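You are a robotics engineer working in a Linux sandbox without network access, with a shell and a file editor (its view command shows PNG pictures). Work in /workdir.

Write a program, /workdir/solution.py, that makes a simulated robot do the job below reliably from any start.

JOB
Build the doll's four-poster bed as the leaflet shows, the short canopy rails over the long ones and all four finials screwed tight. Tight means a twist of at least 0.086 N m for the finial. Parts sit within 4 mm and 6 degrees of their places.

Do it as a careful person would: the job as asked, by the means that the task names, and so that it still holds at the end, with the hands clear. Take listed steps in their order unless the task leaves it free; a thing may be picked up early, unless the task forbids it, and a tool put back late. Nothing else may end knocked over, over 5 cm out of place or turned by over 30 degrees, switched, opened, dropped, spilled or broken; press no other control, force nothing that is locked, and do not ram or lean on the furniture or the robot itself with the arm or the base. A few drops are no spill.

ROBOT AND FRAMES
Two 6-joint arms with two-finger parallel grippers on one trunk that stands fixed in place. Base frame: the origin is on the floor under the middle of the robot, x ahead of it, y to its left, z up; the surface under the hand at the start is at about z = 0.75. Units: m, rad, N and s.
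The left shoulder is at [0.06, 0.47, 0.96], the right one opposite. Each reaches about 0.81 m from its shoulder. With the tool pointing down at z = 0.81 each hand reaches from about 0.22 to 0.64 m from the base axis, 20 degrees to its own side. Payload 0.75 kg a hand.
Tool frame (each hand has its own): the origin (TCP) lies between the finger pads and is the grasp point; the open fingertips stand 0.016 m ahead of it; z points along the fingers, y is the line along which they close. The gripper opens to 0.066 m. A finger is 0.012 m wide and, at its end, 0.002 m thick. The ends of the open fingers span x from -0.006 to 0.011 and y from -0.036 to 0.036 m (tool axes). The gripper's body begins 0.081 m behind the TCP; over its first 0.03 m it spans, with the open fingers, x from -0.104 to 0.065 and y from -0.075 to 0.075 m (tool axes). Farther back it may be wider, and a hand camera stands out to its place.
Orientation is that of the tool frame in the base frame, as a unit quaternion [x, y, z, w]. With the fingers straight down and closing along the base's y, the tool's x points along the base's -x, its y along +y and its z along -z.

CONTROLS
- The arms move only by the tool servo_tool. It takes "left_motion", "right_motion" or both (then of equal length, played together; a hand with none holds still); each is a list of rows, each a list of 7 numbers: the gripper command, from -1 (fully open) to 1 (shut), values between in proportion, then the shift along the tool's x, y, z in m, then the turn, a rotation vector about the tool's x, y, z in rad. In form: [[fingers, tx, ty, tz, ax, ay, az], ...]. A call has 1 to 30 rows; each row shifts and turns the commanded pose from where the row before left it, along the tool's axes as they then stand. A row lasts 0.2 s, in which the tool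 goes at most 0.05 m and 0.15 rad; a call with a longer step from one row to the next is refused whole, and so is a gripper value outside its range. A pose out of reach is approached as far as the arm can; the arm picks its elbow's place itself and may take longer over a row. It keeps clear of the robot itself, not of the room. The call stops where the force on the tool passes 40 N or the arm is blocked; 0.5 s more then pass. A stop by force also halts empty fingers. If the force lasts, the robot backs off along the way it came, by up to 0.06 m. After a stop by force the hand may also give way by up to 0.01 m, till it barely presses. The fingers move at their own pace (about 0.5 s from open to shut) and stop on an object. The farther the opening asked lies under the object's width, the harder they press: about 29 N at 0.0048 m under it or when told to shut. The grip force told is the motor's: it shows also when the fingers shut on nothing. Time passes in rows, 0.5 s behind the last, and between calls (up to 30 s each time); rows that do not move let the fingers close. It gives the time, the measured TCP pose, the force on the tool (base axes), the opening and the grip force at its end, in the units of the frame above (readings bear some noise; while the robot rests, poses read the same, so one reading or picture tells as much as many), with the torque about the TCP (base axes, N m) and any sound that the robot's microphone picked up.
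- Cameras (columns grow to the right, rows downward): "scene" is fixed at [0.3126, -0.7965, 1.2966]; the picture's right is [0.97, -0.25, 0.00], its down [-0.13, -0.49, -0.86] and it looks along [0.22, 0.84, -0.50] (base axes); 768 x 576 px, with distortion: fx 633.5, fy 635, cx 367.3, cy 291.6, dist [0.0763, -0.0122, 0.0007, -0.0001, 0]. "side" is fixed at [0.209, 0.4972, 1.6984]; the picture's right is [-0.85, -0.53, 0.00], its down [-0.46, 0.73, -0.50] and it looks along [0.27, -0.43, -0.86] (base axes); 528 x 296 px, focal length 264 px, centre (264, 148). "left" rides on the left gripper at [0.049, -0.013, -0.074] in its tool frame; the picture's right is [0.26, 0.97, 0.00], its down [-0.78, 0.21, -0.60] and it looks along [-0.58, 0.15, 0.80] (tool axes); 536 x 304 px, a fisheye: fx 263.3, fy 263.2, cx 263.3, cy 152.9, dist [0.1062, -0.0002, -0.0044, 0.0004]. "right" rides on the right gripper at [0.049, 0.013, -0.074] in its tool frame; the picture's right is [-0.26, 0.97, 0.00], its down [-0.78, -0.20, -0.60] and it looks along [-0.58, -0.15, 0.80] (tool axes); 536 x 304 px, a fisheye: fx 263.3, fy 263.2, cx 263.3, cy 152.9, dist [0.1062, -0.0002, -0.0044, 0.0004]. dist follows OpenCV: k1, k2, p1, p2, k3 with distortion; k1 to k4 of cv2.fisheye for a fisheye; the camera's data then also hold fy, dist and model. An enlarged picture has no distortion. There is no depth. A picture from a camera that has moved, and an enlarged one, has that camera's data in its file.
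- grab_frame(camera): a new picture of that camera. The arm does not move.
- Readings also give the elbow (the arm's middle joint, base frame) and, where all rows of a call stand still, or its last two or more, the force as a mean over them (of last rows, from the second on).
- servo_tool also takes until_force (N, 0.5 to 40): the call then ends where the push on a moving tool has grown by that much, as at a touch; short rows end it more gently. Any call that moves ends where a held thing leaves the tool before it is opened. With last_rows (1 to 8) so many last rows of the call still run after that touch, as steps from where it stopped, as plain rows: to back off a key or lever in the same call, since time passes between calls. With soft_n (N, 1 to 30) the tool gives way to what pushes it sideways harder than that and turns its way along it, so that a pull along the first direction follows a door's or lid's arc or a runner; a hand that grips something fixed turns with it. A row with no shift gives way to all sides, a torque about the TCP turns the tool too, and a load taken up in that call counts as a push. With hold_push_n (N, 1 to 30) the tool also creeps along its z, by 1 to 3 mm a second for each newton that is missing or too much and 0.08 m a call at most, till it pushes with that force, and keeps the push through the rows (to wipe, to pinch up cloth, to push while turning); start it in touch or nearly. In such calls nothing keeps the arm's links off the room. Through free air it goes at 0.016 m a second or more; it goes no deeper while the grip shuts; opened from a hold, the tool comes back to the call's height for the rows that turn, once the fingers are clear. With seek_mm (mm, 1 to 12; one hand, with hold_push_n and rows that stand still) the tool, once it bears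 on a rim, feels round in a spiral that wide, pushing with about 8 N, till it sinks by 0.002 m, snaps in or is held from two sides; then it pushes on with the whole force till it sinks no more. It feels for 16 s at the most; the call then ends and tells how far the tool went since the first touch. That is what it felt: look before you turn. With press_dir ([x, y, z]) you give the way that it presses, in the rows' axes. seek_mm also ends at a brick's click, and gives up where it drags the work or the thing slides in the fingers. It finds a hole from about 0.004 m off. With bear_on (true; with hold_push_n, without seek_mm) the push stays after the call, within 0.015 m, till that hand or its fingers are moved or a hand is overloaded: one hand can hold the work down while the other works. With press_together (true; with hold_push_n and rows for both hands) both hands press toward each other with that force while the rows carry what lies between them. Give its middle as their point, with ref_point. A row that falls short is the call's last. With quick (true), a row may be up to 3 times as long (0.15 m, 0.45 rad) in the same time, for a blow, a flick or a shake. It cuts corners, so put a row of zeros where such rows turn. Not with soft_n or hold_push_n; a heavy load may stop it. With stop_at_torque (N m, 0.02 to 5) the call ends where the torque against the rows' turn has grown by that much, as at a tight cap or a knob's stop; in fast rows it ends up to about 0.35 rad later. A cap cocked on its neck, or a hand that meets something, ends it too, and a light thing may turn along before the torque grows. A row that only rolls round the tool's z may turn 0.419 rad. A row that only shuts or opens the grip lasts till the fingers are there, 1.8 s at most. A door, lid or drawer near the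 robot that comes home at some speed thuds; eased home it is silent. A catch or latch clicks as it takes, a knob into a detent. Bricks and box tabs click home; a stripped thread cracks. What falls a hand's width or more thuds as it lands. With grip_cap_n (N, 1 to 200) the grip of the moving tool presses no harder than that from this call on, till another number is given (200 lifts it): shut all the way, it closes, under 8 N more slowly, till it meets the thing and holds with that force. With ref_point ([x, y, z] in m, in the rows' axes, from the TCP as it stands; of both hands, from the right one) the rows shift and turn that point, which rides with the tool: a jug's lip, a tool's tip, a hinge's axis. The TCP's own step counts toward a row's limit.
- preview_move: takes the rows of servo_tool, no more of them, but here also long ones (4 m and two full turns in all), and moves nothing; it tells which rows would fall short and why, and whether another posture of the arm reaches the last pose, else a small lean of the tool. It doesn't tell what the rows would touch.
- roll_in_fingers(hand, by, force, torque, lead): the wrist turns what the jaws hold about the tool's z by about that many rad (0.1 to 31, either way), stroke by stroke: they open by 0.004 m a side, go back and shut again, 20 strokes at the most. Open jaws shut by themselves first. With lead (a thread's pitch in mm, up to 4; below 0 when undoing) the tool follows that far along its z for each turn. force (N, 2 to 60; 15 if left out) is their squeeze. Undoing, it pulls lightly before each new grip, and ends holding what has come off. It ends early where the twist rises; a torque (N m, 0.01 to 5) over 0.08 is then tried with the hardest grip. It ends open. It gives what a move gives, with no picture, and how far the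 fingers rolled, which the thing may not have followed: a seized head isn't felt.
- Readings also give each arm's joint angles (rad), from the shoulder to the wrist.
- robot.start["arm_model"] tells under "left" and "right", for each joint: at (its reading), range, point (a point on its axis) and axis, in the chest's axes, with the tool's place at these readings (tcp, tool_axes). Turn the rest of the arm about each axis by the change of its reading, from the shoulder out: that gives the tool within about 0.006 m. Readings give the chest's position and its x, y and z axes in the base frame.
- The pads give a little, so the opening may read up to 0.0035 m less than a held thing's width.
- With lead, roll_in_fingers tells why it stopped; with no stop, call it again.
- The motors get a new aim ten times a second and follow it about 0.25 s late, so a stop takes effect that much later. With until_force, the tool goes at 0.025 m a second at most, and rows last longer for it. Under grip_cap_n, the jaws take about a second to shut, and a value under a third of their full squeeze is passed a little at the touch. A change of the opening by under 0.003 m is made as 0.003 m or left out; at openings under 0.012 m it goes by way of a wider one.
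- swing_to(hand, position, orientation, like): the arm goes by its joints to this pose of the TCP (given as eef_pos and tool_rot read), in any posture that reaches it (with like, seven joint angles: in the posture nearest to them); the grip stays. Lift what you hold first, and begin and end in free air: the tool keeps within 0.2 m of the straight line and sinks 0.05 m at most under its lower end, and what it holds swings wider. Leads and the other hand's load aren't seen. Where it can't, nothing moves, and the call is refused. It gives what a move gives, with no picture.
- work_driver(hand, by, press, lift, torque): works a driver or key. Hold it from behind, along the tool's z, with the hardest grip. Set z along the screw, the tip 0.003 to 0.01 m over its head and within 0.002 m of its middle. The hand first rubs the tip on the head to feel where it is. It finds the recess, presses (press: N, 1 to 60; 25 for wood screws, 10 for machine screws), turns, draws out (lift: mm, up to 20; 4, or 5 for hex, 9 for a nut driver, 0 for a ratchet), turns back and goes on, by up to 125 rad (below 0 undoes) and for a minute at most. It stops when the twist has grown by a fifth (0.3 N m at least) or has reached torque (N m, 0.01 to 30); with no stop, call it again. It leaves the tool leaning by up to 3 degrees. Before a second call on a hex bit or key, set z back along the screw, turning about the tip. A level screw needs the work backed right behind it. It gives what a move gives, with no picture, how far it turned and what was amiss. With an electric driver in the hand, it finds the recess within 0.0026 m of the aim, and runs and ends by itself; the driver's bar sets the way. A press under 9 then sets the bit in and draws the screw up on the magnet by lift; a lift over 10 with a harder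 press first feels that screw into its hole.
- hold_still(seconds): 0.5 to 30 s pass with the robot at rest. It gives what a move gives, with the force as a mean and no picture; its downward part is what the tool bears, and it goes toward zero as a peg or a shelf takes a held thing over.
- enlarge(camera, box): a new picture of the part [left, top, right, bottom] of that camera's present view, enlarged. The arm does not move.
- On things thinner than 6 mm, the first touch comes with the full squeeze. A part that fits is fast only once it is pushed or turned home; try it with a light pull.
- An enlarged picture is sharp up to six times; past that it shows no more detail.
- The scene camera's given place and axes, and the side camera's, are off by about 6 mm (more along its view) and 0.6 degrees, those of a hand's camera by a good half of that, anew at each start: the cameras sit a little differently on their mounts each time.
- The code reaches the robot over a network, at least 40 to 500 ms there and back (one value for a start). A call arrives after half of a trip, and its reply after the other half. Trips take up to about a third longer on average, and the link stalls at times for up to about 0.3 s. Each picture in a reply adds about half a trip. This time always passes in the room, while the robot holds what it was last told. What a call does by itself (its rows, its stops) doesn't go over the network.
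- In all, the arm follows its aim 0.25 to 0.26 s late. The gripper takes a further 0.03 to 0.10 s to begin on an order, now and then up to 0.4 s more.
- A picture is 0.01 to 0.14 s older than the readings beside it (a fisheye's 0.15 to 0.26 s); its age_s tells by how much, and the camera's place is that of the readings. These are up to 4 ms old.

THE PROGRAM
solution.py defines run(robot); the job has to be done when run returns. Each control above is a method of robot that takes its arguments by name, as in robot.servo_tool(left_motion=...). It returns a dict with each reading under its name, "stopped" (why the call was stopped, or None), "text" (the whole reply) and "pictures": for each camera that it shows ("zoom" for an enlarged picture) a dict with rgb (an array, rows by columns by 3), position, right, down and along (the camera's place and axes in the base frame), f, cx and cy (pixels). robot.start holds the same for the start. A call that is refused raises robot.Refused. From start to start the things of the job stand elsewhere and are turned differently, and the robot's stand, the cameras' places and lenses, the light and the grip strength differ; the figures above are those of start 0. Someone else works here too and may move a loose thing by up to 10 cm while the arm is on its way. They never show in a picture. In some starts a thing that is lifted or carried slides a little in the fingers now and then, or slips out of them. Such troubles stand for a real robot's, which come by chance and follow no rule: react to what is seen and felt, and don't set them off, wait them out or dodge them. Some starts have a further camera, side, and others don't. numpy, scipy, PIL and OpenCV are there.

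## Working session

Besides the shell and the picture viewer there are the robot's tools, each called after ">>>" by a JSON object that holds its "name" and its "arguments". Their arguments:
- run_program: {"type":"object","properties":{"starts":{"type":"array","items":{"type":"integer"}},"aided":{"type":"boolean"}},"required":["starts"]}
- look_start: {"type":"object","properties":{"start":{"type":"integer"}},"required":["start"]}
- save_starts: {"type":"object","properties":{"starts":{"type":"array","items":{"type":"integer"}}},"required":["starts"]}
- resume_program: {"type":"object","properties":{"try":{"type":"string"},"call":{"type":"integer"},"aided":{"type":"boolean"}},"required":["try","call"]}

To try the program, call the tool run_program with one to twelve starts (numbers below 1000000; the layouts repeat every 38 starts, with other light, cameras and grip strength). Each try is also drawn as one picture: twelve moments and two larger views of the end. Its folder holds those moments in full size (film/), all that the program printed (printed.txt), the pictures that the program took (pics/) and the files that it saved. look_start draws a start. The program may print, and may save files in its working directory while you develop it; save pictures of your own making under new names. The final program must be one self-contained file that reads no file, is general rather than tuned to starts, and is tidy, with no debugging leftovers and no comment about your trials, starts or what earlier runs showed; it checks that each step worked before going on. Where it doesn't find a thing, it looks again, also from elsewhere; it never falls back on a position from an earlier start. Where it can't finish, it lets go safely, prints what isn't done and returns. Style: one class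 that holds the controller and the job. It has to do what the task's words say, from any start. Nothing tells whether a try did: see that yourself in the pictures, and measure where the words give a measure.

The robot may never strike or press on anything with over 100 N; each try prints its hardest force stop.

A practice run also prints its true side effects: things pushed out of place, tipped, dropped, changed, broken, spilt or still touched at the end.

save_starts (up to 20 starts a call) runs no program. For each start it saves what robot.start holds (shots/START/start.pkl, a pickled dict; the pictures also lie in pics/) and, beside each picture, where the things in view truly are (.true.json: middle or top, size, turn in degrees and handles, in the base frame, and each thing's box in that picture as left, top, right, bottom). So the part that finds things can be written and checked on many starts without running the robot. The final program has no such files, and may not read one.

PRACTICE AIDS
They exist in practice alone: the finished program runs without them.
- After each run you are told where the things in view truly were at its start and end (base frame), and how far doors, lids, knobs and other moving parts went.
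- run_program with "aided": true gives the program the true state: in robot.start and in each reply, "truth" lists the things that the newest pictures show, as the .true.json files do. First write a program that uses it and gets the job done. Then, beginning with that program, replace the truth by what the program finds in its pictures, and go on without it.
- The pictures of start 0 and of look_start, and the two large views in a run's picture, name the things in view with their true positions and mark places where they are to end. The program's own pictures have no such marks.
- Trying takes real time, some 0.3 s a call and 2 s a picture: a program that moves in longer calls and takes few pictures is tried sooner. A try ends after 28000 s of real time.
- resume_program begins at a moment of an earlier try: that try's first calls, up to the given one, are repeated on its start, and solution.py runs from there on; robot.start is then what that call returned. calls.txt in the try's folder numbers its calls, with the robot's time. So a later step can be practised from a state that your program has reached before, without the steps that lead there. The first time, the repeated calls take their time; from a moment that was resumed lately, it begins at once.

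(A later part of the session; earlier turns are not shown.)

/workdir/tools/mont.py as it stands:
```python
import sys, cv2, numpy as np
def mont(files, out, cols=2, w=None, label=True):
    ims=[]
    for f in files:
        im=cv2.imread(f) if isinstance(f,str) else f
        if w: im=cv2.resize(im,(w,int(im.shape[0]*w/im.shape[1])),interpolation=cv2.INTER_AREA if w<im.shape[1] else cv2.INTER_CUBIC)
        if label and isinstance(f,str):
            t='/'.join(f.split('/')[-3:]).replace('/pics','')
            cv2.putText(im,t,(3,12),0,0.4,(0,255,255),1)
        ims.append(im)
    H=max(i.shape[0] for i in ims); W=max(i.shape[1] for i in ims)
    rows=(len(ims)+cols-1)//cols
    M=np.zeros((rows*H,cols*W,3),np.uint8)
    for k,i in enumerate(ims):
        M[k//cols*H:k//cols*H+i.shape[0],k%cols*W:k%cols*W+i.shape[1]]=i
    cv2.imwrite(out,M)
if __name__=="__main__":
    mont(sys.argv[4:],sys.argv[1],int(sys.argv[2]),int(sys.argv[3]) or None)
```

```bash
cd /workdir && cat tools/kin.py && cat tools/fit0.py && sed -n '/^def run/,$p' solution.py && cat tmp/t.py
```

```text
import numpy as np, time, pickle, os
from scipy.spatial.transform import Rotation as Rot
def pose(R,p):
    T=np.eye(4); T[:3,:3]=R; T[:3,3]=p; return T
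def rv(v): return Rot.from_rotvec(v).as_matrix()
def lg(R): return Rot.from_matrix(R[:3,:3]).as_rotvec()
def inv(T):
    return pose(T[:3,:3].T,-T[:3,:3].T@T[:3,3])
def reading(r,h):
    return pose(Rot.from_quat(r[h+'_tool_rot']).as_matrix(),r[h+'_eef_pos'])
SG={'left':np.array([-1,1,1,-1,1,-1.]),'right':np.ones(6)}
SH={'left':np.array([0.06,0.47,0.96]),'right':np.array([0.06,-0.47,0.96])}
TOOL=pose(np.array([[0,0,1.],[0,1,0],[-1,0,0]]),[0.1997,0,0.0])
def qread(r,h): return np.array(r[h+'_joint angles'])[[0,1,3,4,5,6]]*SG[h]
def fk(h,q):
    T=pose(rv([0,0,q[0]]),SH[h])@pose(rv([0,q[1],0]),[0,0,0])@pose(rv([0,q[2]-np.pi/2,0]),[0.05955,0,0.3])@pose(rv([q[3],0,0]),[0.3,0,0])@pose(rv([0,q[4],0]),[0,0,0])@pose(rv([q[5],0,0]),[0,0,0])
    return T@TOOL
def ik(h,T,flip=False):
    W=T@inv(TOOL); d=W[:3,3]-SH[h]
    q0=np.arctan2(d[1],d[0]); r=np.hypot(d[0],d[1]); L=np.hypot(r,d[2]); a=np.hypot(0.05955,0.3); b=0.3
    if L>a+b-0.004: return None
    el=np.arctan2(d[2],r); A=np.arccos((a*a+L*L-b*b)/(2*a*L)); B=np.arccos((b*b+L*L-a*a)/(2*b*L))
    q1=np.pi/2-el-A-np.arctan2(0.05955,0.3); p=B-el; q2=p-q1+np.pi/2
    M=(rv([0,0,q0])@rv([0,p,0])).T@W[:3,:3]
    s=-1 if flip else 1
    q4=s*np.arccos(np.clip(M[0,0],-1,1)); q3=np.arctan2(s*M[1,0],-s*M[2,0]); q5=np.arctan2(s*M[0,1],s*M[0,2])
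    return np.array([q0,q1,q2,q3,q4,q5])
def tool_R(az,tilt,roll=0):
    D=np.diag([-1.,1,-1])
    return rv([0,0,az])@rv([0,-tilt,0])@D@rv([0,0,roll])
def row(A,B,g):
    D=inv(A)@B
    return [g,*map(float,D[:3,3]),*map(float,lg(D))]
def jrows(h,qa,qb,g,v=0.03,w=0.1):
    P=[fk(h,qa+(qb-qa)*s) for s in np.linspace(0,1,21)]
    L=sum(max(np.linalg.norm(a[:3,3]-b[:3,3])/v,np.linalg.norm(lg(inv(a)@b))/w) for a,b in zip(P,P[1:]))
    n=max(1,int(np.ceil(L)))
    P=[fk(h,qa+(qb-qa)*s) for s in np.linspace(0,1,n+1)]
    return [row(a,b,g) for a,b in zip(P,P[1:])]
# offline single-picture pose fitting used to measure geometry
import sys,pickle; sys.path.insert(0,'/workdir/tools')
import kin
exec(open('/workdir/src/10_geom.py').read())
from scipy.ndimage import gaussian_filter1d, maximum_filter1d
D0=dict(bz=18,rw=18,rb=24,rt=56,ew=18,eb=24,et=56,m=11,sl=80,sw=9,p1=30,p2=90,pw=28,pl=165,pz=50,bw=26)
def frame(d):
    B=[slab(sx*135,sy*80,d['bw'],d['bw'],d['bz'],60) for sx in(1,-1) for sy in(1,-1)]+[slab(0,s*80,250,d['rw'],d['rb'],d['rt']) for s in(1,-1)]+[slab(s*135,0,d['ew'],140,d['eb'],d['et']) for s in(1,-1)]
    C=[slab(sx*135,sy*80,d['m'],d['m'],44,70) for sx in(1,-1) for sy in(1,-1)]+[slab(s*135,0,d['sw'],d['sl'],42,70) for s in(1,-1)]+[slab(s*d[p],0,d['pw'],d['pl'],d['pz'],70) for s in(1,-1) for p in('p1','p2')]
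    return shape(blocks(1,B,C))
def campose(p):
    U,_,V=np.linalg.svd(np.array([p['right'],p['down'],p['along']]).T); return pose(U@V,p['position'])
def proj(p,X): return X[:,:2]/X[:,2:]*p['f']+[p['cx']-0.5,p['cy']-0.5]
def samples(p,M,T,mask,step=6):
    eye=inv(T)[:3,3]; P,t,l=outline(M,eye); X=apply(T,P); uv=proj(p,X); H,W=p['rgb'].shape[:2]
    ok=(X[:,2]>0.02)&(uv>3).all(1)&(uv<[W-4,H-4]).all(1); P,t,l,X,uv=[a[ok] for a in(P,t,l,X,uv)]
    _,i=np.unique(np.c_[l,uv//step],axis=0,return_index=True); P,t,l,X,uv=[a[i] for a in(P,t,l,X,uv)]
    d,_=trace(M,eye,P-eye); ok=((1-d)*np.linalg.norm(P-eye,axis=1)<0.0005)&~mask[uv[:,1].astype(int),uv[:,0].astype(int)]
    P,t,l,X,uv=[a[ok] for a in(P,t,l,X,uv)]
    tt=unit(proj(p,apply(T,P+1e-4*t))-uv); n=np.c_[-tt[:,1],tt[:,0]]
    g=np.c_[n,-(n*X[:,:2]).sum(1)/X[:,2]]*p['f']/X[:,2:]; g=g@T[:3,:3]
    return Record(P=P,t=t,l=l,X=X,uv=uv,n=n,tt=tt,g=g,J=np.c_[g,np.cross(P,g)])
def prof(img,S,R):
    k=np.arange(-R-1,R+2); out=0
    for o in(-2,0,2):
        U=(S.uv[:,None]+S.n[:,None]*k[:,None]+o*S.tt[:,None]).astype(np.float32)
        out=out+cv2.remap(img,U[...,0],U[...,1],cv2.INTER_LINEAR,borderMode=cv2.BORDER_REPLICATE)/3
    return out[:,2:]-out[:,:-2]
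def peaks(G,R,d,s):
    pk=np.zeros_like(G,bool); pk[:,1:-1]=(G[:,1:-1]>=G[:,:-2])&(G[:,1:-1]>G[:,2:])&(G[:,1:-1]>6)
    k=np.arange(-R,R+1); sc=pk*np.sqrt(G)*np.exp(-0.5*((k-d[:,None])/s)**2); i=np.clip(sc.argmax(1),1,2*R-1); r=np.arange(len(G))
    a,b,c=G[r,i-1],G[r,i],G[r,i+1]; off=0.5*(a-c)/np.minimum(a-2*b+c,-1e-6)
    return i-R+np.clip(off,-1,1), (sc.max(1)>0.05)*np.minimum(1,b/25)
def darkmask(rgb):
    a=cv2.GaussianBlur(rgb,(0,0),1.5).astype(int); m=((a[...,0]-a[...,2]<12)&(a.max(2)<80)).astype(np.uint8)
    m=cv2.morphologyEx(m,cv2.MORPH_OPEN,np.ones((15,15))); return cv2.dilate(m,np.ones((21,21)))>0
rng=np.random.default_rng(0)
def cem(J,G,R,L):
    mu=np.zeros(L.shape[1]); C=np.eye(len(mu)); A=J@L; r=np.arange(len(G))*(2*R+1)
    for it in range(9):
        s=max(1.,0.3*np.sqrt(np.mean(((A@C)*A).sum(1))))
        Gs=gaussian_filter1d(maximum_filter1d(G,int(s)|1,axis=1),s*0.6,axis=1).ravel()
        Z=mu+rng.standard_normal((600,len(mu)))@np.linalg.cholesky(C).T
        sc=Gs[r+np.clip(np.rint(Z@A.T).astype(int)+R,0,2*R)].mean(1)
        E=Z[np.argsort(-sc)[:40]]; mu=E[:15].mean(0); C=0.7*np.cov(E.T)+0.15*C
    return L@mu
def fit(p,M,T,Lcam=None,mask=None,n=2,prior=None):
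    img=cv2.GaussianBlur(p['rgb'].astype(np.float32),(0,0),0.7)
    if mask is None: mask=darkmask(p['rgb'])
    if Lcam is not None:
      red=np.clip(((img[...,0]-img[...,1])-0.8*(img[...,1]-img[...,2]))/(img[...,0]+15),0.03,0.17).astype(np.float32)
      for k in range(n+1):
        S=samples(p,M,T,mask,12); L=adjoint(inv(T))@Lcam*[1,0.3,0.08,0.08][k]; R=int(3*np.sqrt(((S.J@L)**2).sum(1).mean()))+4
        G=np.linalg.norm(prof(img,S,R),axis=2); G=G/(G+20)
        if k<2: G=G*0.5+np.abs(prof(red,S,R))*12
        T=T@nudge(cem(S.J,G,R,L))
    for s in(3,2,1.5,1,1):
        S=samples(p,M,T,mask); R=8; G=np.linalg.norm(prof(img,S,R),axis=2); x=np.zeros(6)
        for it in range(4):
            d,w=peaks(G,R,S.J@x,s); w=w/(1+((d-S.J@x)/(0.6*s))**2)**2
            H=(S.J.T*w)@S.J+(np.eye(6) if prior is None else np.diag(1/np.square(prior))); x=np.linalg.solve(H,(S.J.T*w)@d)
        T=T@nudge(x)
    S.d=d-S.J@x; S.w=w; S.H=H; S.q=np.mean((np.abs(S.d)<0.8)&(w>0.02))
    return T,S
def draw(p,S,z=2):
    im=cv2.resize(p['rgb'][...,::-1],None,fx=z,fy=z,interpolation=cv2.INTER_CUBIC)
    for u,w in zip(S.uv,getattr(S,'w',np.ones(len(S.uv)))): cv2.circle(im,tuple(np.rint(((u+0.5)*z-0.5)*4).astype(int)),4,(0,255,0) if w>0.2 else (255,255,0),-1,cv2.LINE_AA,2)
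    return im
def truthpose(t): return pose(rot(EZ*np.radians(t['yaw'])),[*t['centre'][:2],t['foot_top_z'][0]])
D0.update(bz=25,rw=16,rb=28,eb=28,ew=18,p1=29,p2=87,pw=27,pl=164,m=11,sw=9,sl=80)
def dimjac(build,D,keys):
    "per-dimension displaced models"
    return [build({**D,k:D[k]+0.02}) for k in keys]
def dimcols(S,Ms,T):
    from scipy.spatial import cKDTree
    eye=inv(T)[:3,3]; cols=[]
    for M in Ms:
        P,t,l=outline(M,eye); _,i=cKDTree(np.c_[P,np.abs(t)*0.01]).query(np.c_[S.P,np.abs(S.t)*0.01])
        cols.append(np.clip(((P[i]-S.P)*S.g).sum(1)/0.02,-50,50))
    return np.array(cols).T
D0.update(bz=24.3,rw=15.8,rb=28.8,eb=28.8,ew=19.9,p1=29,p2=87,pw=27,pl=164.2,m=11.6,sw=8.6,sl=80.6,bw=25.8)
def run(robot):
    np.set_printoptions(precision=1,suppress=True,linewidth=200)
    st=robot.start; log=[]
    cmd={h:ik(h,reading(st,h)) for h in('left','right')}
    rng=np.random.default_rng(int(st['left_eef_pos'][0]*1e4))
    def go(h,q,tag='',still=0,**k):
        rows=jrows(h,cmd[h],q,-1,**k)+[[-1,0,0,0,0,0,0]]*still
        while rows:
            r=robot.servo_tool(**{h+'_motion':rows[:30]}); rows=rows[30:]
            if r['stopped']: print('STOP',r['stopped'])
        r.pop('truth',0); log.append((h,tag,q.copy(),q-cmd[h],r)); cmd[h]=q.copy()
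        return r
    def note(h,tag,r): r.pop('truth',0); log.append((h,tag,cmd[h].copy(),0*cmd[h],r))
    for h,s in(('left',1),('right',-1)):
        q0=ik(h,pose(tool_R(-0.4*s,0.5),[0.55,0.3*s,1.06])); q=q0.copy(); go(h,q-0.05); go(h,q,'base',2)
        if h=='left':
          for j in(5,4,0,2,1):
            for k in range(14):
                q=q+np.eye(6)[j]*0.002; go(h,q,'fine%d'%j,1)
          continue
        for k in range(40):
            q=None
            while q is None or q[4]<0.3: q=ik(h,pose(tool_R(rng.uniform(-1,1),rng.uniform(0,0.9),rng.uniform(-.5,.5)),[rng.uniform(0.3,0.75),s*rng.uniform(0.3,0.5),rng.uniform(1.02,1.15)]))
            go(h,q,'rand',2,v=0.045,w=0.14); go(h,q+rng.choice([-1,1],6)*0.06*[1,0.8,0.8,1,1,1],'rand',2)
        def probe(tag):
            for sg in(1,-1):
                go(h,q0-sg*0.06); go(h,q0,tag,2)
        probe('plain')
        for k in range(6): note(h,'hold',robot.hold_still(seconds=0.5))
        F=fk(h,q0); go(h,q0-0.3)
        r=robot.swing_to(hand=h,position=list(F[:3,3]),orientation=list(Rot.from_matrix(F[:3,:3]).as_quat())); cmd[h]=q0.copy(); note(h,'swung',r); probe('swing')
        note(h,'softed',robot.servo_tool(right_motion=[[-1,0,0,0.0,0,0,0]]*2,soft_n=5)); probe('soft')
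        note(h,'torq',robot.servo_tool(right_motion=[[-1,0,0,0.0,0,0,0.1],[-1,0,0,0.0,0,0,-0.1]],stop_at_torque=0.5)); probe('torq')
        note(h,'cap',robot.servo_tool(right_motion=[[-1,0,0,0.0,0,0,0.]],grip_cap_n=8)); probe('cap')
    pickle.dump(log,open('log.pkl','wb'))
import sys; sys.path.insert(0,'tools'); sys.path.insert(0,'tmp')
from kin import *
from plot import *
from cal import grav
np.set_printoptions(precision=1,suppress=True,linewidth=200)
S=[[] for j in range(12)]
for s in (0,1):
    log=pickle.load(open(f'runs/006_start{s}/log.pkl','rb'))
    for j in(5,4,0,2,1):
        L=[e for e in log if e[1]=='fine%d'%j]; E=np.array([qread(e[4],e[0])-e[2] for e in L])*1e3
        print(j,E[:,j],'others',E.std(0))
    L=[e for e in log if e[1]=='rand']; E=np.array([qread(e[4],e[0])-e[2] for e in L])*1e3; D=np.array([e[3] for e in L]); G=np.array([grav(e[0],e[2]) for e in L])
    for j in range(6):
        for sg in(1,-1):
            k=D[:,j]*sg>0.045; S[j].append((G[k,j] if j else np.flatnonzero(k),E[k,j])); S[j+6].append((np.flatnonzero(k),E[k,j]))
    if s==0:
      for e in log:
        if e[1] in('plain','swung','swing','soft','softed','torq','cap','hold'): print(e[1],(qread(e[4],e[0])-e[2])*1e3,e[4]['right_contact_force'],e[4]['right_ft_torque'])
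save([panel(S[j],'j%d q-cmd vs %s'%(j%6,'grav' if j<6 else 'step'),lines=False,H=240) for j in range(12)],'tmp/a.png')
```

View /workdir/start0/pics/000_scene.png

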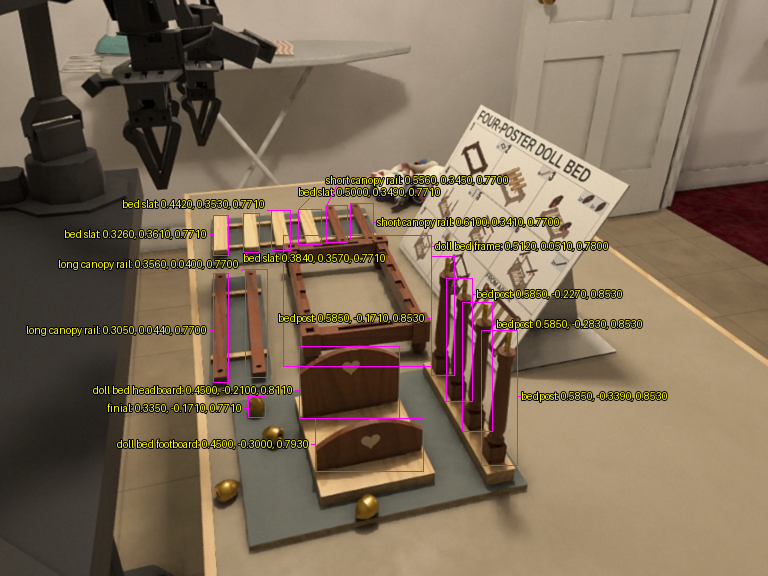

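```bash
cd /workdir && sed -i 's/v=0.045,w=0.14/v=0.033,w=0.1/; s/for k in range(40):/for k in range(30):/' solution.py && python3 tools/mont.py tmp/a.png 2 700 start0/pics/000_left.png start0/pics/000_right.png start0/pics/000_side.png && cat tmp/cal.py tmp/cal3.py tmp/surv.py; ls runs/002_start0/pics runs/005_start0/pics | head -100
```

```text
import sys; sys.path.insert(0,'tools')
from fit0 import *
from scipy.optimize import least_squares
np.set_printoptions(precision=2,suppress=True,linewidth=220)
V=[v for v in pickle.load(open('tmp/V.pkl','rb')) if v['q']>0.58]
XC={}
for h in('left','right'):
    A=np.array([inv(kin.reading(v['r'],h))@campose(v['p']) for v in V if v['h']==h]); B=np.array([inv(kin.fk(h,kin.qread(v['r'],h)))@campose(v['p']) for v in V if v['h']==h])
    for Z in(A,B):
        z=np.array([np.r_[a[:3,3],rotvec(a)] for a in Z])*1e3; print(h,z.mean(0),z.std(0))
    z=np.array([np.r_[a[:3,3],rotvec(a)] for a in A]).mean(0); XC[h]=nudge(z)
def frames(h,q):
    T=[pose(rot(EZ*q[0]),kin.SH[h])]
    for R,p in((EY*q[1],0*EX),(EY*(q[2]-np.pi/2),[0.05955,0,0.3]),(EX*q[3],[0.3,0,0]),(EY*q[4],0*EX),(EX*q[5],0*EX)): T.append(T[-1]@pose(rot(R),p))
    return T
AX=[2,1,1,0,1,0]
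MASS=[(1,0.7987,[0.02,0,0.2264]),(2,0.7926*0+0.322,[0.1057,0,0]),(3,0.415,[-0.1+0.051,0.0068,0]),(4,0.115,[0.0467,0,0.0106]),(5,0.42+0.17,[0.0697+0.045,0,0.015])]
def grav(h,q):
    T=frames(h,q); tau=np.zeros(6)
    for l,m,c in MASS:
        c=apply(T[l],c)
        for j in range(l+1): tau[j]+=np.cross(c-T[j][:3,3],[0,0,-9.81*m])@T[j][:3,AX[j]]
    return tau
if __name__=='__main__':
 for src in('cam','eef','joint'):
  for model in(0,1):
    RES=[]
    for s in(0,1,5,9):
      for h in('left','right'):
        W=[v for v in V if v['s']==s and v['h']==h]
        Q=[{'cam':lambda:kin.ik(h,campose(v['p'])@inv(XC[h])),'eef':lambda:kin.ik(h,kin.reading(v['r'],h)),'joint':lambda:kin.qread(v['r'],h)}[src]() for v in W]
        G=[grav(h,q) for q in Q]
        def res(x):
            F=W[0]['F']@nudge(np.r_[x[0],x[1],0,0,0,x[2]]); out=[]
            for v,q,g in zip(W,Q,G):
                C=kin.fk(h,q+x[3:9]+model*x[15:21]*g)@XC[h]@nudge(x[9:15])
                E=inv(F)@C@v['T']@shift(0,0,0.05); out.append(np.r_[(E[:3,3]-[0,0,.05])/0.0004,rotvec(E)/0.002])
            return np.r_[np.ravel(out),x/np.r_[.0005,.0005,.005,[.05]*6,[.004]*3,[.006]*3,[.05]*6]]
        r=least_squares(res,np.zeros(21),loss='soft_l1',x_scale=0.001); R=r.fun[:-21].reshape(-1,6)*[.4,.4,.4,2,2,2]; RES.append(R)
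        if src=='cam': print(s,h,np.sqrt((R**2).mean(0)),'dq',r.x[3:9]*1e3,'cam',r.x[9:15]*1e3,'c',r.x[16:]*1e3)
    print(src,model,np.sqrt((np.vstack(RES)**2).mean(0)))
import sys; sys.path.insert(0,'tmp')
from cal import *
GR=dict(dq=[.05]*6,cam=[.004]*3+[.006]*3,base=[.01]*3,tilt=[.01]*2,link=[.003]*2,grav=[.01]*5,gain=[.01]*6,lash=[.003]*6,tool=[.004]*3+[.03]*3)
def model(h,v,q,g,P):
    z=lambda k:P.get(k,np.zeros(len(GR[k])))
    qq=q+z('dq')+np.r_[0,z('grav')*(g[1:]-[5,3,0,0.3,0])]+z('gain')*(q-[0,0.3,1.2,0,1,0])+z('lash')*np.tanh((v['cmd']-q+[0,0.008,0.002,0,0,0])/0.004)
    T=kin.fk(h,qq)
    if 'link' in P:
        F=frames(h,qq); T[:3,3]+=F[1][:3,2]*P['link'][0]+F[2][:3,0]*P['link'][1]
    return shift(*kin.SH[h])@nudge(np.r_[z('base'),z('tilt'),0])@shift(*-kin.SH[h])@T@nudge(z('tool'))@XC[h]@nudge(z('cam'))
def run(groups,show=False):
  RES=[]; out={}
  for s in(0,1,5,9):
    for h in('left','right'):
      W=[v for v in V if v['s']==s and v['q']>0.68 and v['h']==h]
      Q=[kin.ik(h,campose(v['p'])@inv(XC[h])) for v in W]; G=[grav(h,q) for q in Q]
      sig=np.concatenate([[.005]]+[GR[k] for k in groups]); cuts=np.cumsum([1]+[len(GR[k]) for k in groups])
      A=adjoint(shift(0,0,-.05))
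      Ws=[np.linalg.cholesky(np.linalg.inv(A@np.linalg.inv(v['H'])@A.T*0.6+np.diag([.00015]*3+[.001]*3)**2)).T for v in W]
      def res(x,raw=False):
        P=dict(zip(groups,np.split(x*sig,cuts)[1:])); F=W[0]['F']@turn(EZ,x[0]*sig[0]); o=[]
        for v,q,g,w in zip(W,Q,G,Ws):
            E=shift(0,0,-.05)@inv(F)@model(h,v,q,g,P)@v['T']@shift(0,0,0.05); e=np.r_[E[:3,3],rotvec(E)]; o.append(e if raw else w@e)
        return (np.array(o),P,F) if raw else np.r_[np.ravel(o),x]
      r=least_squares(res,np.zeros(len(sig)),max_nfev=4); R,P,F=res(r.x,True); RES.append((R,r.cost*2)); out[s,h]=P,F
      if show: print(s,h,*[k+str(v*1e3) for k,v in P.items()])
  print(groups,np.sqrt((np.vstack([a for a,b in RES])**2).mean(0))*1e3,np.array([b for a,b in RES]))
  return out
b=['dq','cam']
if __name__=='__main__':
  b+=['base','tilt']; o=run(b,True); pickle.dump(o,open('tmp/cal3.pkl','wb'))
  for k in('link','grav','gain','lash','tool'):
    o=run(b+[k])
    if k in('grav','lash'): print(np.array([v[0][k] for v in o.values()]).T*1e3)
import sys; sys.path.insert(0,'tools')
from fit0 import *
np.set_printoptions(precision=1,suppress=True,linewidth=220)
cal=pickle.load(open('tmp/cal.pkl','rb')); log=[e for e in pickle.load(open('runs/005_start0/log.pkl','rb')) if e[0]=='pic']
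def hand(i,h): return kin.fk(h,kin.ik(h,kin.reading(log[i][3],h))+cal[0,h]['dq'])
def pic(i): return log[i][4]['pictures']['zoom']
def cam(i):
    h=log[i][1]
    return hand(i,h)@cal[0,h]['X'] if h!='scene' else campose(pic(i))
def ray(i,u,F,k=1,tile=536):
    p=pic(i); C=inv(F)@cam(i); u=np.array(u)%tile*k
    return C[:3,3]*1e3,unit(C[:3,:3]@[(u[0]-p['cx'])/p['f'],(u[1]-p['cy'])/p['f'],1])
def back(i,U,F,ax,val,**k):
    out=[]
    for u in U:
        o,d=ray(i,u,F,**k); out.append(o+d*(val-o[ax])/d[ax])
    return ' '.join(str(o) for o in out)
def tri(*R):
    A=sum(np.eye(3)-np.outer(d,d) for o,d in R); b=sum((np.eye(3)-np.outer(d,d))@o for o,d in R); return np.linalg.solve(A,b)
C3=pickle.load(open('tmp/cal3.pkl','rb'))
def hand(i,h):
    P=C3[0,h][0]
    return shift(*kin.SH[h])@nudge(np.r_[P['base'],P['tilt'],0])@shift(*-kin.SH[h])@kin.fk(h,kin.ik(h,kin.reading(log[i][3],h))+P['dq'])
for h in('left','right'): cal[0,h]['X']=cal[0,h]['XC']@nudge(C3[0,h][0]['cam'])
def ortho(i,F,xr,yr,k=6,grid=10):
    "rectify picture i on the xy plane of F (mm ranges)"
    p=pic(i); T=inv(cam(i))@F
    x=(np.arange((xr[1]-xr[0])*k)+.5)/k+xr[0]; y=yr[1]-(np.arange((yr[1]-yr[0])*k)+.5)/k
    X,Y=np.meshgrid(x,y); U=proj(p,apply(T,np.c_[X.ravel(),Y.ravel(),0*X.ravel()]*MM)).reshape(*X.shape,2).astype(np.float32)
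    im=cv2.remap(p['rgb'][...,::-1],U[...,0],U[...,1],cv2.INTER_CUBIC); im=(255*(im/255)**0.7).astype(np.uint8); g=im.copy()
    for v in range(-(-xr[0]//grid)*grid,xr[1],grid): u=int((v-xr[0])*k); g[:,u]=(255,255,0); cv2.putText(im,str(v),(u+1,10),0,0.35,(0,255,255))
    for v in range(-(-yr[0]//grid)*grid+grid*(yr[0]%grid==0),yr[1],grid): u=int((yr[1]-v)*k); g[u]=(255,255,0); cv2.putText(im,str(v),(1,u-1),0,0.35,(0,255,255))
    return cv2.addWeighted(im,0.7,g,0.3,0)
runs/002_start0/pics:
000_left.json
000_left.png
000_right.json
000_right.png
000_scene.json
000_scene.png
000_side.json
000_side.png
001_zoom.json
001_zoom.png
002_zoom.json
002_zoom.png
003_zoom.json
003_zoom.png
004_zoom.json
004_zoom.png
005_zoom.json
005_zoom.png
006_zoom.json
006_zoom.png
007_zoom.json
007_zoom.png
008_zoom.json
008_zoom.png
009_zoom.json
009_zoom.png
010_zoom.json
010_zoom.png
011_zoom.json
011_zoom.png
012_zoom.json
012_zoom.png
013_zoom.json
013_zoom.png
014_zoom.json
014_zoom.png
015_zoom.json
015_zoom.png

runs/005_start0/pics:
000_left.json
000_left.png
000_right.json
000_right.png
000_scene.json
000_scene.png
000_side.json
000_side.png
005_zoom.json
005_zoom.png
008_zoom.json
008_zoom.png
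010_zoom.json
010_zoom.png
013_zoom.json
013_zoom.png
015_zoom.json
015_zoom.png
019_zoom.json
019_zoom.png
021_zoom.json
021_zoom.png
023_zoom.json
023_zoom.png
026_zoom.json
026_zoom.png
030_zoom.json
030_zoom.png
032_zoom.json
032_zoom.png
033_zoom.json
033_zoom.png
037_zoom.json
037_zoom.png
040_zoom.json
040_zoom.png
041_zoom.json
041_zoom.png
043_zoom.json
043_zoom.png
044_zoom.json
044_zoom.png
047_zoom.json
047_zoom.png
048_zoom.json
048_zoom.png
050_zoom.json
050_zoom.png
051_zoom.json
051_zoom.png
061_zoom.json
061_zoom.png
068_zoom.json
068_zoom.png
069_zoom.json
069_zoom.png
073_zoom.json
073_zoom.png
074_zoom.json
```

View /workdir/tmp/a.png

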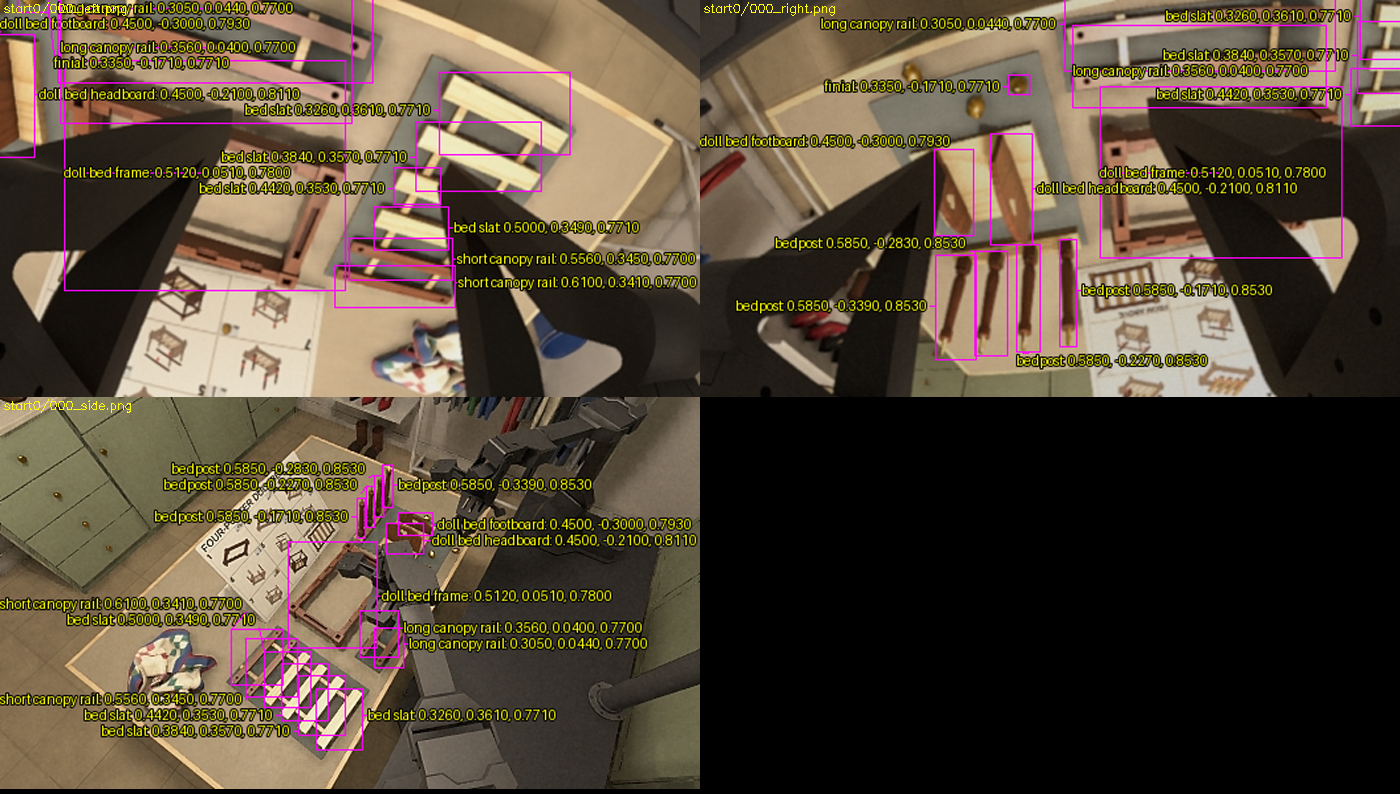

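>>> {"name": "run_program", "arguments": {"starts": [0,1], "aided": true}}

```text
start 0: the program ran to its end; ended at 272 s after 165 calls; force stops 0; side effects: none; picture: runs/007_start0/film.png
truly, at the start (base frame, m): doll bed frame middle [0.512, 0.051, 0.78], turned -94.0 degrees; bed slat middle [0.326, 0.361, 0.771], turned -94.0 degrees; bed slat middle [0.384, 0.357, 0.771], turned -94.0 degrees; bed slat middle [0.442, 0.353, 0.771], turned -94.0 degrees; bed slat middle [0.5, 0.349, 0.771], turned -94.0 degrees; doll bed headboard middle [0.45, -0.21, 0.811], turned -90.0 degrees; doll bed footboard middle [0.45, -0.3, 0.793], turned -90.0 degrees; bedpost middle [0.585, -0.171, 0.853], turned -90.0 degrees; bedpost middle [0.585, -0.227, 0.853], turned -90.0 degrees; bedpost middle [0.585, -0.283, 0.853], turned -90.0 degrees; bedpost middle [0.585, -0.339, 0.853], turned -90.0 degrees; long canopy rail middle [0.305, 0.044, 0.77], turned -94.0 degrees; short canopy rail middle [0.556, 0.345, 0.77], turned -94.0 degrees; long canopy rail middle [0.356, 0.04, 0.77], turned -94.0 degrees; short canopy rail middle [0.61, 0.341, 0.77], turned -94.0 degrees; finial middle [0.335, -0.171, 0.771], turned -90.0 degrees
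truly, at the end (base frame, m): doll bed frame middle [0.512, 0.051, 0.78], turned -94.0 degrees; bed slat middle [0.326, 0.361, 0.771], turned -94.0 degrees; bed slat middle [0.384, 0.357, 0.771], turned -94.0 degrees; bed slat middle [0.442, 0.353, 0.771], turned -94.0 degrees; bed slat middle [0.5, 0.349, 0.771], turned -94.0 degrees; doll bed headboard middle [0.45, -0.21, 0.811], turned -90.0 degrees; doll bed footboard middle [0.45, -0.3, 0.793], turned -90.0 degrees; bedpost middle [0.585, -0.171, 0.853], turned -90.0 degrees; bedpost middle [0.585, -0.227, 0.853], turned -90.0 degrees; bedpost middle [0.585, -0.283, 0.853], turned -90.0 degrees; bedpost middle [0.585, -0.339, 0.853], turned -90.0 degrees; long canopy rail middle [0.305, 0.044, 0.77], turned -94.0 degrees; short canopy rail middle [0.556, 0.345, 0.77], turned -94.0 degrees; long canopy rail middle [0.356, 0.04, 0.77], turned -94.0 degrees; short canopy rail middle [0.61, 0.341, 0.77], turned -94.0 degrees; finial middle [0.335, -0.171, 0.771], turned -90.0 degrees

start 1: the program ran to its end; ended at 250 s after 165 calls; force stops 0; side effects: none; picture: runs/007_start1/film.png
truly, at the start (base frame, m): doll bed frame middle [0.523, -0.042, 0.78], turned -94.0 degrees; bed slat middle [0.328, 0.24, 0.771], turned -88.0 degrees; bed slat middle [0.386, 0.242, 0.771], turned -88.0 degrees; bed slat middle [0.444, 0.245, 0.771], turned -88.0 degrees; bed slat middle [0.502, 0.247, 0.771], turned -88.0 degrees; doll bed headboard middle [0.45, -0.31, 0.811], turned -90.0 degrees; doll bed footboard middle [0.45, -0.4, 0.793], turned -90.0 degrees; bedpost middle [0.585, -0.271, 0.853], turned -90.0 degrees; bedpost middle [0.585, -0.327, 0.853], turned -90.0 degrees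; bedpost middle [0.585, -0.383, 0.853], turned -90.0 degrees; bedpost middle [0.585, -0.439, 0.853], turned -90.0 degrees; long canopy rail middle [0.306, -0.05, 0.77], turned -90.0 degrees; short canopy rail middle [0.557, 0.249, 0.77], turned -88.0 degrees; long canopy rail middle [0.358, -0.05, 0.77], turned -90.0 degrees; short canopy rail middle [0.611, 0.252, 0.77], turned -88.0 degrees; finial middle [0.407, -0.194, 0.76], turned -104.0 degrees
truly, at the end (base frame, m): doll bed frame middle [0.523, -0.042, 0.78], turned -94.0 degrees; bed slat middle [0.328, 0.24, 0.771], turned -88.0 degrees; bed slat middle [0.386, 0.242, 0.771], turned -88.0 degrees; bed slat middle [0.444, 0.245, 0.771], turned -88.0 degrees; bed slat middle [0.502, 0.247, 0.771], turned -88.0 degrees; doll bed headboard middle [0.45, -0.31, 0.811], turned -90.0 degrees; doll bed footboard middle [0.45, -0.4, 0.793], turned -90.0 degrees; bedpost middle [0.585, -0.271, 0.853], turned -90.0 degrees; bedpost middle [0.585, -0.327, 0.853], turned -90.0 degrees; bedpost middle [0.585, -0.383, 0.853], turned -90.0 degrees; bedpost middle [0.585, -0.439, 0.853], turned -90.0 degrees; long canopy rail middle [0.306, -0.05, 0.77], turned -90.0 degrees; short canopy rail middle [0.557, 0.249, 0.77], turned -88.0 degrees; long canopy rail middle [0.358, -0.05, 0.77], turned -90.0 degrees; short canopy rail middle [0.611, 0.252, 0.77], turned -88.0 degrees; finial middle [0.407, -0.194, 0.76], turned -104.0 degrees
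```

```bash
cd /workdir && sed -i 's/006_start/007_start/' tmp/t.py && OMP_NUM_THREADS=1 python3 tmp/t.py
```

```text
left [  48.75  -12.75  -74.54 -543.81 -418.39 1264.53] [0.15 0.18 0.13 1.28 1.33 1.11]
left [  48.77  -12.81  -74.46 -544.49 -418.87 1263.58] [0.27 0.25 0.26 1.08 1.25 1.24]
right [  47.8    13.36  -73.84 -447.89 -582.54 1759.12] [0.13 0.17 0.16 1.11 1.37 1.49]
right [  47.76   13.34  -73.81 -448.75 -583.6  1759.82] [0.27 0.26 0.33 1.15 1.15 1.28]
5 [ 4. 11.  9.  4.  2.  7.  5.  3.  4.  2. -0. -2. -4.  1.] others [1.  2.6 0.3 3.1 0.8 3.9]
4 [-1. -2. -4. -6. -8.  4.  2.  0. -2.  3.  3.  1. -1.  1.] others [0.  0.5 0.  1.2 3.4 2.2]
0 [3. 1. 1. 4. 5. 5. 3. 1. 4. 2. 4. 2. 2. 1.] others [1.4 0.3 2.4 2.7 2.3 1.7]
2 [ 4.2  2.2  0.2 -0.8  1.2  6.2  6.2  4.2  2.2  0.2 -1.8  1.2  1.2  0.2] others [1.3 0.  2.4 0.  2.1 1.3]
1 [ -5.6  -7.6  -8.6 -10.6 -12.6  -7.6  -7.6  -7.6  -9.6 -11.6 -13.6 -13.6  -8.6 -10.6] others [0.  2.4 1.3 0.  1.8 0.5]
plain [-10.   -5.6 -11.8  16.4   4.  -13. ] [1.8, -1.4, 3.1] [-0.02, -0.25, -0.02]
plain [-1.  31.4 11.2 18.4  6.  -1. ] [0.8, -0.3, -5.1] [0.02, 0.21, 0.01]
hold [-1.  31.4 11.2 18.4  6.  -1. ] [0.8, 0.1, -6.1] [0.04, 0.24, -0.03]
hold [-1.  31.4 11.2 18.4  6.  -1. ] [0.3, 1.2, -5.1] [-0.01, 0.25, -0.02]
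hold [-1.  31.4 11.2 18.4  6.  -1. ] [1.5, 0.1, -5.2] [0.02, 0.25, 0.0]
hold [-1.  31.4 11.2 18.4  6.  -1. ] [0.5, 0.8, -4.9] [0.08, 0.22, -0.03]
hold [-1.  31.4 11.2 18.4  6.  -1. ] [0.9, 0.2, -5.0] [-0.02, 0.21, 0.0]
hold [-1.  31.4 11.2 18.4  6.  -1. ] [0.6, 0.7, -4.8] [-0.02, 0.22, 0.0]
swung [ -3.   -0.6   2.2  -6.6 -10.   -6. ] [0.4, 0.7, 3.2] [-0.03, -0.32, -0.03]
swing [  4.   10.4 -13.8  -4.6   6.    6. ] [1.8, 0.3, 3.7] [0.09, -0.28, 0.03]
swing [ 7.  46.4  2.2 -0.6 11.   4. ] [0.7, 0.3, -5.6] [0.02, 0.14, 0.04]
softed [ 7.  46.4  2.2 -0.6 11.   4. ] [1.4, 1.2, -5.4] [0.07, 0.12, -0.05]
soft [ 6.   3.4  0.2 -7.6  9.   6. ] [-8.4, -2.4, -2.4] [-0.01, -0.29, 0.02]
soft [ 7.  38.4 14.2  0.4 11.   6. ] [1.2, 1.2, -6.0] [0.03, 0.3, -0.03]
torq [ 6.  38.4 11.2 -4.6  6.  13. ] [4.3, 0.7, -2.5] [0.01, 0.31, -0.03]
torq [ 7.   1.4  0.2 -7.6  1.   4. ] [1.3, 0.8, 3.8] [-0.02, -0.28, 0.02]
torq [ 7.  43.4  9.2 -6.6  9.   7. ] [3.7, 2.9, -2.5] [-0.06, 0.31, 0.02]
cap [ 7.  43.4  9.2 -6.6  8.   7. ] [4.7, 2.8, -3.2] [-0.12, 0.27, -0.02]
cap [-0.  -0.6 -0.8 -4.6  4.  -1. ] [1.3, -0.2, 3.7] [-0.07, -0.08, 0.02]
cap [11.  39.4  4.2  0.4 15.   7. ] [0.9, 1.3, -5.8] [0.03, 0.15, -0.04]
5 [ 4.  2. -0.  9.  7.  5.  3.  1.  6.  4.  2. -0.  7.  5.] others [0.  0.5 1.  1.1 2.4 2.7]
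4 [ 0. -2.  3.  1. -1. -3. -5.  4.  4.  2.  0. -2. -1. -3.] others [0.7 1.8 1.5 0.  2.7 0. ]
0 [5. 6. 8. 6. 5. 5. 5. 5. 4. 4. 4. 4. 3. 3.] others [1.3 0.5 0.  0.8 0.7 2.3]
2 [ 0.2 -1.8  0.2  6.2  4.2  2.2  0.2  2.2  3.2  3.2  1.2  4.2  2.2  0.2] others [1.  0.  2.  1.  2.1 1.6]
1 [ -7.6  -9.6 -11.6 -13.6 -13.6 -14.6 -14.6 -14.6 -13.6 -15.6 -13.6 -10.6 -12.6 -12.6] others [0.3 2.1 1.3 0.  1.2 0. ]
```

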